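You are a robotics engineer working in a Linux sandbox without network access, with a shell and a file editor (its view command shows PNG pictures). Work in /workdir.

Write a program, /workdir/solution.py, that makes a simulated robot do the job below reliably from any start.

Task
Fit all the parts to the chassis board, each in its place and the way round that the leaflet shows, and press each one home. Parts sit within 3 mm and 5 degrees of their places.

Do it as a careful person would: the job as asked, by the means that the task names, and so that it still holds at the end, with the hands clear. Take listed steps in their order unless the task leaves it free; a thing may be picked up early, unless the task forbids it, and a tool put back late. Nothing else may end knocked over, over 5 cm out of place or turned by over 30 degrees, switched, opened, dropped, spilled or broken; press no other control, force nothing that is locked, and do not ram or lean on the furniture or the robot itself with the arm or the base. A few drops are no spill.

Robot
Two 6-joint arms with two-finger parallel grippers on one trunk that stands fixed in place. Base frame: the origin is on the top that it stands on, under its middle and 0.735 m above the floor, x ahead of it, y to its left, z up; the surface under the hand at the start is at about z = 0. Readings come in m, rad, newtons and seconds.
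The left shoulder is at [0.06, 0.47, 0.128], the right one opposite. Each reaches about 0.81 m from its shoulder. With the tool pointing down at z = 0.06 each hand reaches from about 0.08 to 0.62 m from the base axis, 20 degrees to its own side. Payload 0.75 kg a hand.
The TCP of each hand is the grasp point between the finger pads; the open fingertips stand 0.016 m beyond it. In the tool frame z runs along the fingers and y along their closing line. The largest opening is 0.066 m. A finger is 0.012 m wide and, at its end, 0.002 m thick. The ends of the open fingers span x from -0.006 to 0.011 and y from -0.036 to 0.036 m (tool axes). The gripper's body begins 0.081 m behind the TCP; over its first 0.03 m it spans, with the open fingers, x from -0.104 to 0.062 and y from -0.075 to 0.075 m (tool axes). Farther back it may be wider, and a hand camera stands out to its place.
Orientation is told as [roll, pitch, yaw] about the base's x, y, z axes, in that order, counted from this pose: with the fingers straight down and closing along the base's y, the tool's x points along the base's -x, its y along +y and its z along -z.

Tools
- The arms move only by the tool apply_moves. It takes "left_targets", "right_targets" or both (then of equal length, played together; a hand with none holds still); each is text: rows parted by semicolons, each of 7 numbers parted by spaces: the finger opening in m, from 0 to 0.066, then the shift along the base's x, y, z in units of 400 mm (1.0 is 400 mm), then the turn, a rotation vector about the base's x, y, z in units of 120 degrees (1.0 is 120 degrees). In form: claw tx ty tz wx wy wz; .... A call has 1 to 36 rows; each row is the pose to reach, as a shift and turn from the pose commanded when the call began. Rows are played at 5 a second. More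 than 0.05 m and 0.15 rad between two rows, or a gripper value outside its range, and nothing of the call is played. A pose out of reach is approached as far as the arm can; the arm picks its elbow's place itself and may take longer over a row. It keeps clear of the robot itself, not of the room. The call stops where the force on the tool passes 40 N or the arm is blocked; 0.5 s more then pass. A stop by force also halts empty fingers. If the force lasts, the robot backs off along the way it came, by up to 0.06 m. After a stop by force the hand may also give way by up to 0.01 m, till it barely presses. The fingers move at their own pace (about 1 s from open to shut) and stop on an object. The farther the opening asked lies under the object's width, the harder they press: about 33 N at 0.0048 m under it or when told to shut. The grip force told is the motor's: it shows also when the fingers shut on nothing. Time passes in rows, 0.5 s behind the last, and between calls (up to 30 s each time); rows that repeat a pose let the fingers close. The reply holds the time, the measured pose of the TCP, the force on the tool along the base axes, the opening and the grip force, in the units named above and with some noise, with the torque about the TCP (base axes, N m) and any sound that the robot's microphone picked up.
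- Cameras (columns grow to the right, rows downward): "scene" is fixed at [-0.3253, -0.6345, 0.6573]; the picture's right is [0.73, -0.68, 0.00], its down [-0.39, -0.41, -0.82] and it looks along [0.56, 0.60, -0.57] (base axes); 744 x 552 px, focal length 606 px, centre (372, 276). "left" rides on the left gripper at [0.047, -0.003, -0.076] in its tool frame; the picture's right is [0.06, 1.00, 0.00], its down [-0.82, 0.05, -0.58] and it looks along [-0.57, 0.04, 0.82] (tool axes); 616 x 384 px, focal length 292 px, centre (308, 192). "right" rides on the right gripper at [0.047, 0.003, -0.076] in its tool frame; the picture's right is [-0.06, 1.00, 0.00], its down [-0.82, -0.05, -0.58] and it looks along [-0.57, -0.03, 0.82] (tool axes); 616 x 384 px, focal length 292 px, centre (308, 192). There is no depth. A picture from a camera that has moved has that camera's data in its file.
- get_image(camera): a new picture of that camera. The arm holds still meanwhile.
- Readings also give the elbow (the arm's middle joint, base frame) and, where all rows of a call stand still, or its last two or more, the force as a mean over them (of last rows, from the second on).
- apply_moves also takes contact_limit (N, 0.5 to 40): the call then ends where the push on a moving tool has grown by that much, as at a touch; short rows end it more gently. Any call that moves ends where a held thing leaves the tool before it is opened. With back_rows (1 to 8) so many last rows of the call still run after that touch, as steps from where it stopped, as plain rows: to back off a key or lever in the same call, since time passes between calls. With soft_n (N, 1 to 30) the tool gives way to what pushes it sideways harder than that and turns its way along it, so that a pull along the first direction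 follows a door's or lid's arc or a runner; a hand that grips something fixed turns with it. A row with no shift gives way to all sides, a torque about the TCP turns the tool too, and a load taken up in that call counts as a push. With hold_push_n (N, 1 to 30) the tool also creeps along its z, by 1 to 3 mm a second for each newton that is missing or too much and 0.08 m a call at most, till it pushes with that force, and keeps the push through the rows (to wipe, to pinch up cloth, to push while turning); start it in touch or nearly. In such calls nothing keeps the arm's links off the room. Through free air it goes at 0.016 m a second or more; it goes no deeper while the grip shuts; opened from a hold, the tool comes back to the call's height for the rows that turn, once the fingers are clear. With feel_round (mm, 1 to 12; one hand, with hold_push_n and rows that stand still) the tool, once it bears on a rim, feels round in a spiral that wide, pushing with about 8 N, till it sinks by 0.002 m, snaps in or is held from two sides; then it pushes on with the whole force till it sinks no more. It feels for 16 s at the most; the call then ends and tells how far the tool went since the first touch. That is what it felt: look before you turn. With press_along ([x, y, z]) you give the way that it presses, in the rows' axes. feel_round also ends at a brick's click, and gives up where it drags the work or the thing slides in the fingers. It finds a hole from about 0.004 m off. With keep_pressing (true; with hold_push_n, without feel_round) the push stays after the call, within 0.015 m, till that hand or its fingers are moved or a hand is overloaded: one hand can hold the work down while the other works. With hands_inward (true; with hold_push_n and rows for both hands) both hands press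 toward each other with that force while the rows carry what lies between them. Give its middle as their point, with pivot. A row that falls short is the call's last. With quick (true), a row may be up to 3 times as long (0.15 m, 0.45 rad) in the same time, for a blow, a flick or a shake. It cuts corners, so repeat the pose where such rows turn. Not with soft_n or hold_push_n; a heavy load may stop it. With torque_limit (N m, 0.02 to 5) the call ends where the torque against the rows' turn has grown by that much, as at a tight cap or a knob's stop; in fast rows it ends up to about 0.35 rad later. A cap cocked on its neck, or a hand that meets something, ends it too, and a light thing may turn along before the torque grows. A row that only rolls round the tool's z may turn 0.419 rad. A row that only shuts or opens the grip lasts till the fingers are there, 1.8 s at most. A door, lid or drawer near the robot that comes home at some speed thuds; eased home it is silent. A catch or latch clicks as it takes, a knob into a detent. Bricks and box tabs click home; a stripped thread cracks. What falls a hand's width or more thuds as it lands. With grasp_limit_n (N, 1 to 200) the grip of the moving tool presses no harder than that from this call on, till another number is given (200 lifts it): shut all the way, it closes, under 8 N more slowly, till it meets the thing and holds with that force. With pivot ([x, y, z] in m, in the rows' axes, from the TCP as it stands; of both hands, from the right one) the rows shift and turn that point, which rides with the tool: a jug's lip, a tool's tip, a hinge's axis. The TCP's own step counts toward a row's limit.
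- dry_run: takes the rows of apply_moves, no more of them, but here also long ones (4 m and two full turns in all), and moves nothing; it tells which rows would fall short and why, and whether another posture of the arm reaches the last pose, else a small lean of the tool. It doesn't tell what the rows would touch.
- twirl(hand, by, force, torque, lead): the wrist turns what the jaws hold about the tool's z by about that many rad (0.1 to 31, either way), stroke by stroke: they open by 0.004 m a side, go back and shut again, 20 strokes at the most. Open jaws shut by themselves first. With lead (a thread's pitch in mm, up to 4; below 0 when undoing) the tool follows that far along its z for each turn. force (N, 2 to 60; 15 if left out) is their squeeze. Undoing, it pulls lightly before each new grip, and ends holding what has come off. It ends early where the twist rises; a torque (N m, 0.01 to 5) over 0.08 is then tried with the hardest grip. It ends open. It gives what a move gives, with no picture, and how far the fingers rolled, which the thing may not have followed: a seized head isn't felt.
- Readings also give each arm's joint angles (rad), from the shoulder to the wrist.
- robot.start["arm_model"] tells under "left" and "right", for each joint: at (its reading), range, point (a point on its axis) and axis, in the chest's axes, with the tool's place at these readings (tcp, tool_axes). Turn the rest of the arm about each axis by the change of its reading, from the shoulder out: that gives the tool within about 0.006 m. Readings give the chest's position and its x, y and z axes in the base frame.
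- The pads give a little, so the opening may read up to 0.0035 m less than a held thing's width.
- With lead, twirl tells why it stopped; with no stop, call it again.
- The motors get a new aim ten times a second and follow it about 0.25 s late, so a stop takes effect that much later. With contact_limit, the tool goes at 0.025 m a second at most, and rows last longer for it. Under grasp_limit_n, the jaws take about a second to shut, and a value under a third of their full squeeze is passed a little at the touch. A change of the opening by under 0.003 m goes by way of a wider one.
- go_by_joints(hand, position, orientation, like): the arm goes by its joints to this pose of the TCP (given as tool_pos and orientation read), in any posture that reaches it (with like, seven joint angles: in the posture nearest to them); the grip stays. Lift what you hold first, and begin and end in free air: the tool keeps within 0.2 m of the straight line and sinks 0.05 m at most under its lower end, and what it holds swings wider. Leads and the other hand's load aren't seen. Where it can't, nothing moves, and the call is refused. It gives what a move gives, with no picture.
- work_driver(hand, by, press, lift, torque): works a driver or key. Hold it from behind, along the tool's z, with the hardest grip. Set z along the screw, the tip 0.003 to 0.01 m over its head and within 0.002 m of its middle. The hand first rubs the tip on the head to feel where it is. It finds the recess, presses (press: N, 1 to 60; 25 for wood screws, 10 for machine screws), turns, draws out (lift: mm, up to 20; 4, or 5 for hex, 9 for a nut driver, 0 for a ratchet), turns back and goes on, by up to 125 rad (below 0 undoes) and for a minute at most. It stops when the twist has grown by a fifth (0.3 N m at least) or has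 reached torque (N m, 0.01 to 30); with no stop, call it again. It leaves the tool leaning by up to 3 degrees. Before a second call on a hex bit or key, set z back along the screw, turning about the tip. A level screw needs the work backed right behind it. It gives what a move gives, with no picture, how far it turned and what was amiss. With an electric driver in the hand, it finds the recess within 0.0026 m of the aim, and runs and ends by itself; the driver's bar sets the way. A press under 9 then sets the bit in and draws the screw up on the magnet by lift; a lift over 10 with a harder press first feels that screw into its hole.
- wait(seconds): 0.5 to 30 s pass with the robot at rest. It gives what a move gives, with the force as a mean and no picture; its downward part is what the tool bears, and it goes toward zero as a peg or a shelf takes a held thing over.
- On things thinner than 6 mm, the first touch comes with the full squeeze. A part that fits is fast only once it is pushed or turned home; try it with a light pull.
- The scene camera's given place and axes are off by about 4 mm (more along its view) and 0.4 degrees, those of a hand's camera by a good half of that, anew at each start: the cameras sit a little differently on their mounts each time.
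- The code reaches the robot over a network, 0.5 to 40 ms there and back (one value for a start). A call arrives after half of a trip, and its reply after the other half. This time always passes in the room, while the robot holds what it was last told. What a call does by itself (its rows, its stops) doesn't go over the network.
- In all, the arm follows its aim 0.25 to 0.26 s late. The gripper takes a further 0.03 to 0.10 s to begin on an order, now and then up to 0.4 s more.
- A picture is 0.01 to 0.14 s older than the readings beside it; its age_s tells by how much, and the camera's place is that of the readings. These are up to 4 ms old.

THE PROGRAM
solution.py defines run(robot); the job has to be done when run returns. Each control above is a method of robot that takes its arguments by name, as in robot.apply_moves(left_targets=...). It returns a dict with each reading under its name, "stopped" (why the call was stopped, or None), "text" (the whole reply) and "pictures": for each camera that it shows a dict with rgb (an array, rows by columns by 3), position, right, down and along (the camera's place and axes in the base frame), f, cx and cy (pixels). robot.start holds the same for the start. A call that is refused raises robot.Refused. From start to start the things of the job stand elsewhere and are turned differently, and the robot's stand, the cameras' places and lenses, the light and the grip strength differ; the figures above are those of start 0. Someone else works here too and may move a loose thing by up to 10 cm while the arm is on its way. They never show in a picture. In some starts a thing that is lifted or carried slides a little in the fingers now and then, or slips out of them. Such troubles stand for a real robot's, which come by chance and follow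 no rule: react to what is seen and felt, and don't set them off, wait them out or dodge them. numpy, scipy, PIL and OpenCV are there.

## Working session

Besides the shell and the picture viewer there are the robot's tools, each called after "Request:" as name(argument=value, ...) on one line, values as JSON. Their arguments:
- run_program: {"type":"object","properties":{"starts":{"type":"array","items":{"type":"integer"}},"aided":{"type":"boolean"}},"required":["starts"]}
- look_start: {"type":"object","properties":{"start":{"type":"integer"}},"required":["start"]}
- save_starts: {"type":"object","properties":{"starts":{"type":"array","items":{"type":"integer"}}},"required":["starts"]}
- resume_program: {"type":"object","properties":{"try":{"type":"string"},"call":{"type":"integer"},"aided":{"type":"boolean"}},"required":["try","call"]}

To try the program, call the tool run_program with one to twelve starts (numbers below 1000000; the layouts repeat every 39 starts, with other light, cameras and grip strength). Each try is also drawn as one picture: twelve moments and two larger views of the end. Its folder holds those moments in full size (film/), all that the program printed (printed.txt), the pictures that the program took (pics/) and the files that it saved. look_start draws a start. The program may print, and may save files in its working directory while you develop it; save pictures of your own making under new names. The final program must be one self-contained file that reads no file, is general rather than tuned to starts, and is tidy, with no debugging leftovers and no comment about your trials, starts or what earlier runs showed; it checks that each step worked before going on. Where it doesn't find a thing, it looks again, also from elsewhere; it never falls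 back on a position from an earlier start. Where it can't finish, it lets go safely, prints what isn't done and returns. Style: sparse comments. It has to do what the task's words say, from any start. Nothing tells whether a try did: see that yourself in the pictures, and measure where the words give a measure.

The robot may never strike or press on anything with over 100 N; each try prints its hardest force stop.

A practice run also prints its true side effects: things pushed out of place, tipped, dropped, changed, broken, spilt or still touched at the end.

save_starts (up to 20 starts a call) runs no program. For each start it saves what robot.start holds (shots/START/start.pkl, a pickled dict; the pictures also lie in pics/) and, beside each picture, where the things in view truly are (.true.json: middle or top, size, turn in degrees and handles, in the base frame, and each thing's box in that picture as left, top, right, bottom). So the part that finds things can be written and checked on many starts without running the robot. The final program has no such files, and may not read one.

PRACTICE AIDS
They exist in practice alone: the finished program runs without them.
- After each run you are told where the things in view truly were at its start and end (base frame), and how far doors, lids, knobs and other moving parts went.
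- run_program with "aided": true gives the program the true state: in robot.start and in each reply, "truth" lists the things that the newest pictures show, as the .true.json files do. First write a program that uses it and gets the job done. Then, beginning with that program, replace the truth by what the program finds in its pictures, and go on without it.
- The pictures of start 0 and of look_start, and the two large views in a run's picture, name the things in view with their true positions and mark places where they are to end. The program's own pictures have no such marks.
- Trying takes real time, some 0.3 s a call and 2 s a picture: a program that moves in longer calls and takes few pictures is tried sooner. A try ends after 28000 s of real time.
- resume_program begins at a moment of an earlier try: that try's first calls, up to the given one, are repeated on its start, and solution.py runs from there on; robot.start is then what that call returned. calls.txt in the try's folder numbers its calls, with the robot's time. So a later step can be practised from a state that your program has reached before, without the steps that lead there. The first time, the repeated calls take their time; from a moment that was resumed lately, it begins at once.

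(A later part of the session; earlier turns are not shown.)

```bash
cd /workdir; wc -l src/*
```

```text
   156 src/10_geometry.py
    51 src/15_colours.py
   140 src/20_solids.py
    77 src/25_parts.py
    58 src/27_room.py
   161 src/30_views.py
   175 src/35_search.py
    69 src/40_furniture.py
   200 src/50_arm.py
   242 src/55_grips.py
   322 src/60_bench.py
   230 src/65_survey.py
   219 src/70_steps.py
   119 src/75_seating.py
   171 src/80_job.py
  2390 total
```

```bash
cd /workdir && cat src/10_geometry.py src/15_colours.py src/20_solids.py src/25_parts.py
```

```text
"""Fits the eighteen parts of a television chassis with two arms and their hand cameras.

The arms calibrate themselves on the printed board. Parts are found by fitting solid models to
several pictures, passed between the hands until one can set them in, pressed home and checked.
"""
import copy
import itertools
from functools import cached_property, lru_cache

import cv2
import numpy as np
from scipy import ndimage
from scipy.sparse.csgraph import dijkstra
from scipy.spatial import ConvexHull, cKDTree
from scipy.spatial.transform import Rotation

MM = 0.001
EYE = np.eye(3)
UP = EYE[2]


# ---------------------------------------------------------------- poses and kinematics

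def pose(R=EYE, p=(0, 0, 0)):
    R, p = np.asarray(R), np.asarray(p)
    T = np.zeros(np.broadcast_shapes(R.shape[:-2], p.shape[:-1]) + (4, 4))
    T[..., :3, :3], T[..., :3, 3], T[..., 3, 3] = R, p, 1
    return T


def shift(p):
    return pose(EYE, p)


def inv(T):
    R = np.swapaxes(T[..., :3, :3], -1, -2)
    return pose(R, -(R @ T[..., :3, 3:])[..., 0])


def apply(T, points):
    return points @ np.swapaxes(T[..., :3, :3], -1, -2) + T[..., None, :3, 3]


def at(T, point):
    return T[..., :3, :3] @ point + T[..., :3, 3]


def norm(v):
    return np.sqrt(dot(v, v))


def dot(a, b):
    return np.einsum('...i,...i->...', a, b)


def unit(v):
    v = np.asarray(v, float)
    return v / (norm(v)[..., None] + 1e-12)


def turn(axis, angle):
    R = np.zeros(np.shape(angle) + (3, 3))
    i, j = (axis + 1) % 3, (axis + 2) % 3
    R[..., axis, axis] = 1
    R[..., i, i] = R[..., j, j] = np.cos(angle)
    R[..., j, i] = np.sin(angle)
    R[..., i, j] = -R[..., j, i]
    return R


def rotation(vector):
    return Rotation.from_rotvec(vector).as_matrix()


def exp6(v):
    return pose(rotation(v[..., 3:]), v[..., :3])


def log6(T):
    return np.concatenate([T[..., :3, 3], Rotation.from_matrix(T[..., :3, :3]).as_rotvec()], -1)


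def angle_between(A, B):
    trace = (A[..., :3, :3] * B[..., :3, :3]).sum((-1, -2))
    return np.arccos(np.clip((trace - 1) / 2, -1, 1))


def about(point, T):
    return shift(point) @ T @ shift(-np.asarray(point))


def straight(A, B, length, angle):
    """Poses that lead from A to B in steps no greater than these."""
    way = log6(inv(A) @ B)
    count = int(max(norm(way[:3]) / length, norm(way[3:]) / angle)) + 1
    return list(A @ exp6(np.arange(1, count + 1)[:, None] / count * way))


def sphere_points(n):
    k = np.arange(n) + 0.5
    z, a = 1 - 2 * k / n, np.pi * (1 + 5 ** 0.5) * k
    return np.c_[np.sqrt(1 - z * z) * np.cos(a), np.sqrt(1 - z * z) * np.sin(a), z]


def facing(direction, roll):
    x, y, z = np.moveaxis(direction, -1, 0)
    return turn(2, np.arctan2(y, x)) @ turn(1, np.arccos(np.clip(z, -1, 1))) @ turn(2, roll)


DOWN = np.diag([-1.0, 1, -1])
LINK_TO_TOOL = turn(1, np.pi / 2)
UPPER_ARM, FOREARM, HAND_LENGTH = np.array([0.05955, 0, 0.3]), 0.3, 0.1998
JOINT_LOW = np.array([-3.0, -1.75, -1.09, -2.95, 0.3, -2.98])
JOINT_HIGH = np.array([3.0, 1.19, 1.47, 2.95, 2.13, 2.98])
LINK_MASSES = (0.79, 0.32, 0.41, 0.115, 0.70)


def chain(q):
    """Joint axes, points on them and the tool's pose, all seen from the shoulder."""
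    waist = turn(2, q[..., 0])
    upper = waist @ turn(1, q[..., 1])
    fore = upper @ turn(1, q[..., 2]) @ turn(0, q[..., 3])
    hand = fore @ turn(1, q[..., 4]) @ turn(0, q[..., 5])
    elbow = upper @ UPPER_ARM
    wrist = elbow + FOREARM * fore[..., 0]
    axes = [waist[..., 2], waist[..., 1], waist[..., 1], fore[..., 0], fore[..., 1], hand[..., 0]]
    points = [0 * elbow, 0 * elbow, elbow, elbow, wrist, wrist]
    tool = pose(hand @ LINK_TO_TOOL, wrist + HAND_LENGTH * hand[..., 0])
    return np.stack(axes, -2), np.stack(points, -2), tool


def solve_joints(T):
    wrist = T[..., :3, 3] - HAND_LENGTH * T[..., :3, 2]
    d, upper = norm(wrist), norm(UPPER_ARM)
    waist, rise = np.arctan2(wrist[..., 1], wrist[..., 0]), np.arcsin(wrist[..., 2] / d)
    above = np.arccos(np.clip((upper ** 2 + d * d - FOREARM ** 2) / (2 * upper * d), -1, 1))
    below = np.arccos(np.clip((FOREARM ** 2 + d * d - upper ** 2) / (2 * FOREARM * d), -1, 1))
    shoulder = np.arctan2(UPPER_ARM[2], UPPER_ARM[0]) - rise - above
    M = np.swapaxes(turn(2, waist) @ turn(1, below - rise), -1, -2) @ T[..., :3, :3] @ LINK_TO_TOOL.T
    return np.stack([waist, shoulder, below - rise - shoulder, np.arctan2(M[..., 1, 0], -M[..., 2, 0]),
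                     np.arccos(np.clip(M[..., 0, 0], -1, 1)), np.arctan2(M[..., 0, 1], M[..., 0, 2])], -1)


def joint_room(q):
    return np.minimum(q - JOINT_LOW, JOINT_HIGH - q).min(-1)


def gravity_torque(q):
    axes, points, tool = chain(q)
    elbow, wrist = points[2], points[4]
    centres = [0.68 * elbow, elbow + 0.35 * (wrist - elbow), elbow + 0.84 * (wrist - elbow),
               wrist + 0.047 * tool[:3, 2], wrist + 0.115 * tool[:3, 2] - 0.024 * tool[:3, 0]]
    torque = np.zeros(6)
    for link, (mass, centre) in enumerate(zip(LINK_MASSES, centres), 2):
        torque[:link] += dot(axes, np.cross(centre - points, -9.81 * mass * UP))[:link]
    return torque


# ---------------------------------------------------------------- colours

# Mean tint (log brightness, red against blue, green), then the spread of brightness, saturation and hue.
TINTS = {
    'unknown': (4.2, 0.25, 0.0, 0.9, 0.4, 0.3),
    'wood': (4.45, 0.56, 0.08, 0.36, 0.06, 0.025),
    'mat': (4.65, 0.12, -0.02, 0.38, 0.045, 0.02),
    'ply': (3.7, 0.82, 0.17, 0.42, 0.22, 0.05),
    'foam': (5.0, 0.33, -0.24, 0.34, 0.05, 0.025),
    'pocket': (4.2, 0.3, -0.15, 0.36, 0.07, 0.06),
    'pcb': (4.9, 0.95, 0.22, 0.3, 0.15, 0.05),
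    'silk': (5.1, 0.6, 0.15, 0.3, 0.2, 0.05),
    'hole': (4.2, 0.4, 0.05, 0.5, 0.2, 0.05),
    'rail': (4.0, 0.03, -0.02, 0.45, 0.11, 0.045),
    'paper': (4.9, 0.29, 0.03, 0.45, 0.12, 0.025),
    'robot': (3.4, 0.3, -0.03, 0.48, 0.11, 0.07),
    'black': (3.7, 0.24, -0.04, 0.38, 0.11, 0.07),
    'cream': (4.95, 0.3, 0.02, 0.38, 0.12, 0.045),
    'red': (4.1, 1.35, -0.87, 0.4, 0.4, 0.08),
    'green': (4.2, -0.25, 1.2, 0.38, 0.4, 0.2),
    'blue': (4.0, -0.62, -0.34, 0.35, 0.23, 0.13),
    'azure': (4.4, -0.88, -0.07, 0.32, 0.2, 0.1),
    'yellow': (4.3, 1.65, 1.05, 0.38, 0.55, 0.14),
    'gold': (4.3, 1.25, 0.6, 0.48, 0.3, 0.08),
    'silver': (4.5, 0.21, -0.01, 0.5, 0.09, 0.03),
    'mirror': (4.6, 0.28, -0.01, 0.42, 0.13, 0.06),
    'brass': (4.5, 0.7, 0.17, 0.38, 0.15, 0.08),
    'copper': (3.9, 1.41, 0.04, 0.48, 0.27, 0.12),
    'brown': (4.0, 0.96, -0.11, 0.33, 0.19, 0.07),
    'teal': (4.5, -0.79, 0.97, 0.32, 0.3, 0.07),
    'pin': (4.6, 0.25, 0.0, 0.45, 0.15, 0.045),
    'legs': (4.0, 0.34, 0.01, 0.42, 0.17, 0.06),
}
MATERIALS = list(TINTS)
SHINY = [MATERIALS.index(m) for m in ('silver', 'mirror', 'pin', 'legs', 'brass')]
SHEEN = {'silk': 1, 'hole': -1}
TINT_TABLE = np.array(list(TINTS.values()), np.float32)


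def tint(rgb):
    r, g, b = np.moveaxis(np.log(np.maximum(rgb, 0) + 6), -1, 0)
    return np.stack([(r + g + b) / 3, r - b, 2 * g - r - b], -1)


def likelihood(tints, material):
    mean, spread = TINT_TABLE[material, :3], TINT_TABLE[material, 3:]
    c, s = unit(mean[1:])
    d = (tints - mean) @ (np.float32([[1, 0, 0], [0, c, -s], [0, s, c]]) / spread)
    return (1 + dot(d, d) / 7) ** -5 / spread.prod()


# ---------------------------------------------------------------- solid models

class Solid:
    """A convex body; its corners and the radius of its edges are given in mm."""

    def __init__(self, material, corners, radius=0.0):
        self.material, self.radius = MATERIALS.index(material), radius * MM
        self.corners = np.array(corners, float) * MM
        self.planes = np.unique(ConvexHull(self.corners).equations.round(7) + 0.0, axis=0)
        self.on_face = abs(self.planes[:, :3] @ self.corners.T + self.planes[:, 3:]) < 1e-6
        self.flat = np.ptp(self.corners, axis=0).min() < 0.35 * MM

    def distance(self, points):
        return (self.planes[:, :3] @ points.T + self.planes[:, 3:]).max(0)

    def hit(self, origins, rays):
        normals = self.planes[:, :3]
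        slope = normals @ np.atleast_2d(rays).T + 1e-12
        t = -(normals @ np.atleast_2d(origins).T + self.planes[:, 3:]) / slope
        enter, leave = np.where(slope < 0, t, 0).max(0), np.where(slope > 0, t, np.inf).min(0)
        return np.where(enter < leave, enter, np.inf)

    def edge_samples(self, step):
        for i, j in np.argwhere(np.triu(self.on_face @ self.on_face.T.astype(int), 1) >= 2):
            a, b = self.corners[self.on_face[i] & self.on_face[j]][[0, -1]]
            n = int(norm(b - a) / step) + 1
            for k in range(n):
                yield (a + (b - a) * (k + 0.5) / n, (b - a) / n, self.planes[i, :3], self.planes[j, :3],
                       self.radius)

    def face_samples(self, step):
        for plane, on_face in zip(self.planes, self.on_face):
            corners = self.corners[on_face]
            axes = facing(plane[:3], 0.0)[:, :2]
            flat = (corners - corners[0]) @ axes
            counts = (np.ptp(flat, axis=0) / step).astype(int) + 1
            cell = np.ptp(flat, axis=0) / counts
            points = corners[0] + (flat.min(0) + (np.argwhere(np.ones(counts)) + 0.5) * cell) @ axes.T
            for point in points[self.distance(points) < 1e-6]:
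                yield point, plane[:3] * cell.prod(), self.material


def span(extent):
    return (-extent, extent) if np.isscalar(extent) else extent


def box(material, x, y, z, radius=0.0):
    return Solid(material, list(itertools.product(span(x), span(y), span(z))), radius)


def cylinder(material, axis, centre, r, extent, radius=0.0):
    sides = 8 if r < 1.5 else 16 if r < 6 else 32
    ring = [(centre[0] + r * np.cos(a), centre[1] + r * np.sin(a)) for a in np.arange(sides) * 2 * np.pi / sides]
    return Solid(material, [np.insert(p, axis, end) for p in ring for end in span(extent)], radius)


class Model:
    def __init__(self, solids, step=1.5 * MM):
        self.solids, self.step = solids, step
        self.corners = np.concatenate([s.corners for s in solids])
        self.low, self.high = self.corners.min(0), self.corners.max(0)
        self.centre = (self.low + self.high) / 2
        self.radius = norm(self.corners - self.centre).max()
        self.flat = np.array([s.flat for s in solids])
        self.weight = np.array([3 if MATERIALS[s.material] == 'pin' else 1 for s in solids])
        self.sheen = np.array([SHEEN.get(MATERIALS[s.material], 0) for s in solids])

    def distance(self, points):
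        return np.min([s.distance(points) for s in self.solids], 0)

    def in_sight(self, points, eye):
        free, limit = np.ones(len(points), bool), 1 - 0.3 * MM / norm(points - eye)
        for solid in self.solids:
            if not solid.flat:
                free &= solid.hit(eye, points - eye) > limit
        return free

    @cached_property
    def edges(self):
        rows = [(*row, k) for k, s in enumerate(self.solids) for row in s.edge_samples(self.step)]
        point, along, n1, n2, radius, owner = map(np.array, zip(*rows))
        covered = [self.distance(point + (a - 0.5 * b) * 0.04 * MM) < 0 for a, b in ((n1, n2), (n2, n1))]
        n1, n2 = np.where(covered[0][:, None], n2, n1), np.where(covered[1][:, None], n1, n2)
        joint = covered[0] | covered[1]
        sharp = dot(n1, n2) < 0.6
        keep = ~(covered[0] & covered[1]) & ~(joint & np.array([s.flat for s in self.solids])[owner])
        return [a[keep] for a in (point, along, n1, n2, radius * sharp, sharp, joint, owner)]

    @cached_property
    def faces(self):
        point, area, material = map(np.array, zip(*[r for s in self.solids for r in s.face_samples(1.6 * self.step)]))
        keep = self.distance(point + unit(area) * 0.04 * MM) > 0
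        return point[keep], area[keep], material[keep]

    @lru_cache(None)
    def cloud(self, spacing):
        """Points all over the surface, those on corners and edges by preference."""
        points = np.r_[self.corners, self.edges[0], self.faces[0]]
        keep, tree = np.ones(len(points), bool), cKDTree(points)
        for k, point in enumerate(points):
            if keep[k]:
                keep[[j for j in tree.query_ball_point(point, spacing) if j > k]] = False
        return points[keep]

    def visible_edges(self, eye):
        """Points on the edges seen from eye, the piece of edge each stands for and its distinctness."""
        point, along, n1, n2, radius, sharp, joint, owner = self.edges
        front1, front2 = dot(n1, eye - point) > 0, dot(n2, eye - point) > 0
        outline = front1 != front2
        k = np.flatnonzero(outline | (front1 & (sharp | joint)))
        k = k[self.in_sight(point[k], eye)]
        both = n1[k] + n2[k]
        side = unit(np.cross(along[k], eye - point[k]))
        way = np.sign(dot(side, np.where(self.sheen[owner[k], None], both * (1, 1, 0), both)))[:, None]
        outward = np.where(outline[k, None], side * way, unit(both))
        return (point[k] + radius[k, None] * (outward - both), along[k] * way,
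                np.where((outline | joint)[k] | self.flat[owner[k]], 1, 0.5) * self.weight[owner[k]], owner[k])

    def visible_faces(self, eye):
        point, area, material = self.faces
        shown = dot(area, unit(eye - point))
        k = np.flatnonzero(shown > 0)
        k = k[self.in_sight(point[k], eye)]
        return point[k], shown[k], material[k]


def clearance(points, things, cap=0.025, margins=0):
    """For each cloud of points, its distance from the nearest of the things, up to cap, less the margins."""
    flat = points.reshape(-1, 3)
    gaps, columns = np.full(len(flat), cap), flat.T.copy()
    for model, T in things:
        middle, reach = at(T, model.centre), abs(T[:3, :3]) @ (model.high - model.centre) + cap
        near = np.flatnonzero(columns[2] < middle[2] + reach[2])
        for axis in (1, 0, 2):
            near = near[abs(columns[axis, near] - middle[axis]) < reach[axis]]
        if len(near):
            gaps[near] = np.minimum(gaps[near], model.distance(apply(inv(T), flat[near])))
    return (gaps.reshape(points.shape[:-1]) - margins).min(-1)


class Part(Model):
    """Its origin lies between its pins or over its plug, on the underside of its body."""

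    def __init__(self, name, seat, solids, symmetric=False, middle=0):
        super().__init__(solids)
        self.name, self.seat, self.symmetric = name, shift(np.array(seat) * MM), symmetric
        self.body_centre, self.pinned = UP * self.high / 2 + (0, middle * MM, 0), seat[2] == 0
        self.pin_tips = self.corners[self.corners[:, 2] < -3 * MM]


def pins(spacing):
    return [cylinder('pin', 2, (x, 0), 0.6, (-5.5, 0)) for x in (-spacing / 2, spacing / 2)]


def card(colour, seat, chip_x, chip_z, can_x):
    resistors = [cylinder('brass', 0, (-1.5, 30.3), 1.5, (x - 3, x + 3)) for x in (-15, 0, 15)]
    return Part(colour + ' card', (seat, 74, 6), [
        box(colour, 25, (0, 2), (7, 45.7)), box('cream', 26, 4, (0, 7), 0.6), *resistors,
        box('black', (chip_x - 9, chip_x + 9), (-2.8, 0), (chip_z - 2.5, chip_z + 3.5), 0.4),
        box('silver', (can_x - 4, can_x + 4), (-4.2, 0), (11.7, 19.7), 0.8), box('cream', 22, 2.5, (-6, 0))])


def heat_sink(colour, seat):
    fins = [box(colour, (x - 0.7, x + 0.7), (-2.5, 8), (0, 40)) for x in np.linspace(-13.3, 13.3, 6)]
    return Part(colour + ' heat sink', (seat, 22, 0), [
        box(colour, 14, (-4, -2.5), (0, 40)), box('black', 7.5, (-8.6, -4), (6.5, 25), 0.6),
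        cylinder('mirror', 1, (0, 22), 2.4, (-9.2, -8.6)), *fins, *pins(22)], middle=2)


def capacitor(colour, seat, r, height):
    return Part(colour + ' capacitor', (seat, -32, 0), [
        cylinder(colour, 2, (0, 0), r, (0, height), 1),
        cylinder('silver', 2, (0, 0), r - 1.6, (height, height + 0.1)),
        box('cream', 0.35 * r, (-r - 0.4, 1.5 - r), (1, height)), *pins(10)])


def chip(name, seat, half):
    return Part(name, seat, [
        box('black', half, 7, (4, 8)), cylinder('cream', 2, (5 - half, 0), 2.8, (8, 8.2)),
        box('legs', half - 2.2, 7, (0, 4)), box('mirror', half - 2, 6.2, (-6, 0), 0.4)])


STEPS = [
    [card('green', -100, -12, 17, 16), card('red', -36, 10, 20, -14), card('blue', 28, -6, 23, 8),
     card('yellow', 92, 12, 18, -16)],
    [Part('flyback transformer', (-104, 22, 0), [
        box('black', 21, 16, (-0.4, 6), 1.2), cylinder('black', 2, (-4, 0), 15.2, (6, 46)),
        box('black', (13, 20.4), 6, (6, 46)), box('black', (-7, 20.4), 6, (46, 52)),
        box('black', (-12.8, 1.2), (-18.7, -12), (9, 38.5), 0.8), cylinder('red', 2, (-10.7, 0), 3, (46, 54.3)),
        *[cylinder('cream', 1, (-5.8, z), 3, (-21.7, -18.7)) for z in (17.2, 30.3)], *pins(30)]),
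     heat_sink('silver', -50)],
    [Part('yellow transformer', (0, 22, 0), [
        box('black', 17, 14, (0, 4), 0.8), box('black', 17, 6, (4, 31.6), 0.4),
        box('yellow', 12, (6, 13), (8, 28), 2.5), box('yellow', 12, (-13, -6), (8, 28), 2.5), *pins(26)], True),
     heat_sink('gold', 50),
     Part('tuner', (104, 8, 6), [
         box('mirror', 8, 27, (0, 40), 0.6), box('cream', 4.5, 15, (40, 40.3)),
         cylinder('brass', 1, (0, 30), 4.5, (-35.5, -27)), box('cream', 4, 22, (-6, 0), 0.4)])],
    [capacitor('blue', -108, 12.25, 38), capacitor('brown', -62, 10, 28),
     Part('delay line', (-14, -30, 0), [box('teal', 17, 4.5, (0, 28), 1.2), *pins(24)], True),
     chip('long chip', (48, -30, 6), 26)],
    [Part('mains choke', (-108, -74, 0), [
        box('black', 12, 9, (0, 3.2), 0.8), box('black', 12, 3, (3.2, 22.3), 0.6),
        cylinder('copper', 0, (0, 12.6), 8, (-7.6, -0.8)), cylinder('copper', 0, (0, 12.6), 8, (0.8, 7.6)),
        *pins(16)], True),
     Part('fuse carrier', (-62, -74, 6), [
         box('black', 13.5, 5.5, (0, 8), 0.8), box('red', 9, 3, (8, 16), 1.2), box('cream', 11, 3, (-6, 0), 0.4)], True),
     Part('relay', (-16, -74, 0), [
         box('azure', 10, 8, (0, 21), 1), box('cream', 6.5, 4.6, (21, 21.2)), *pins(13)], True),
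     Part('thermistor', (26, -74, 0), [
         box('cream', 9, 7, (0, 18.5), 1.2), cylinder('black', 2, (0, 0), 3, (18.5, 18.7)), *pins(10)], True),
     chip('short chip', (84, -72, 6), 18)],
]
PARTS = [part for step in STEPS for part in step]
CHIPS = [part for part in PARTS if 'chip' in part.name]
```

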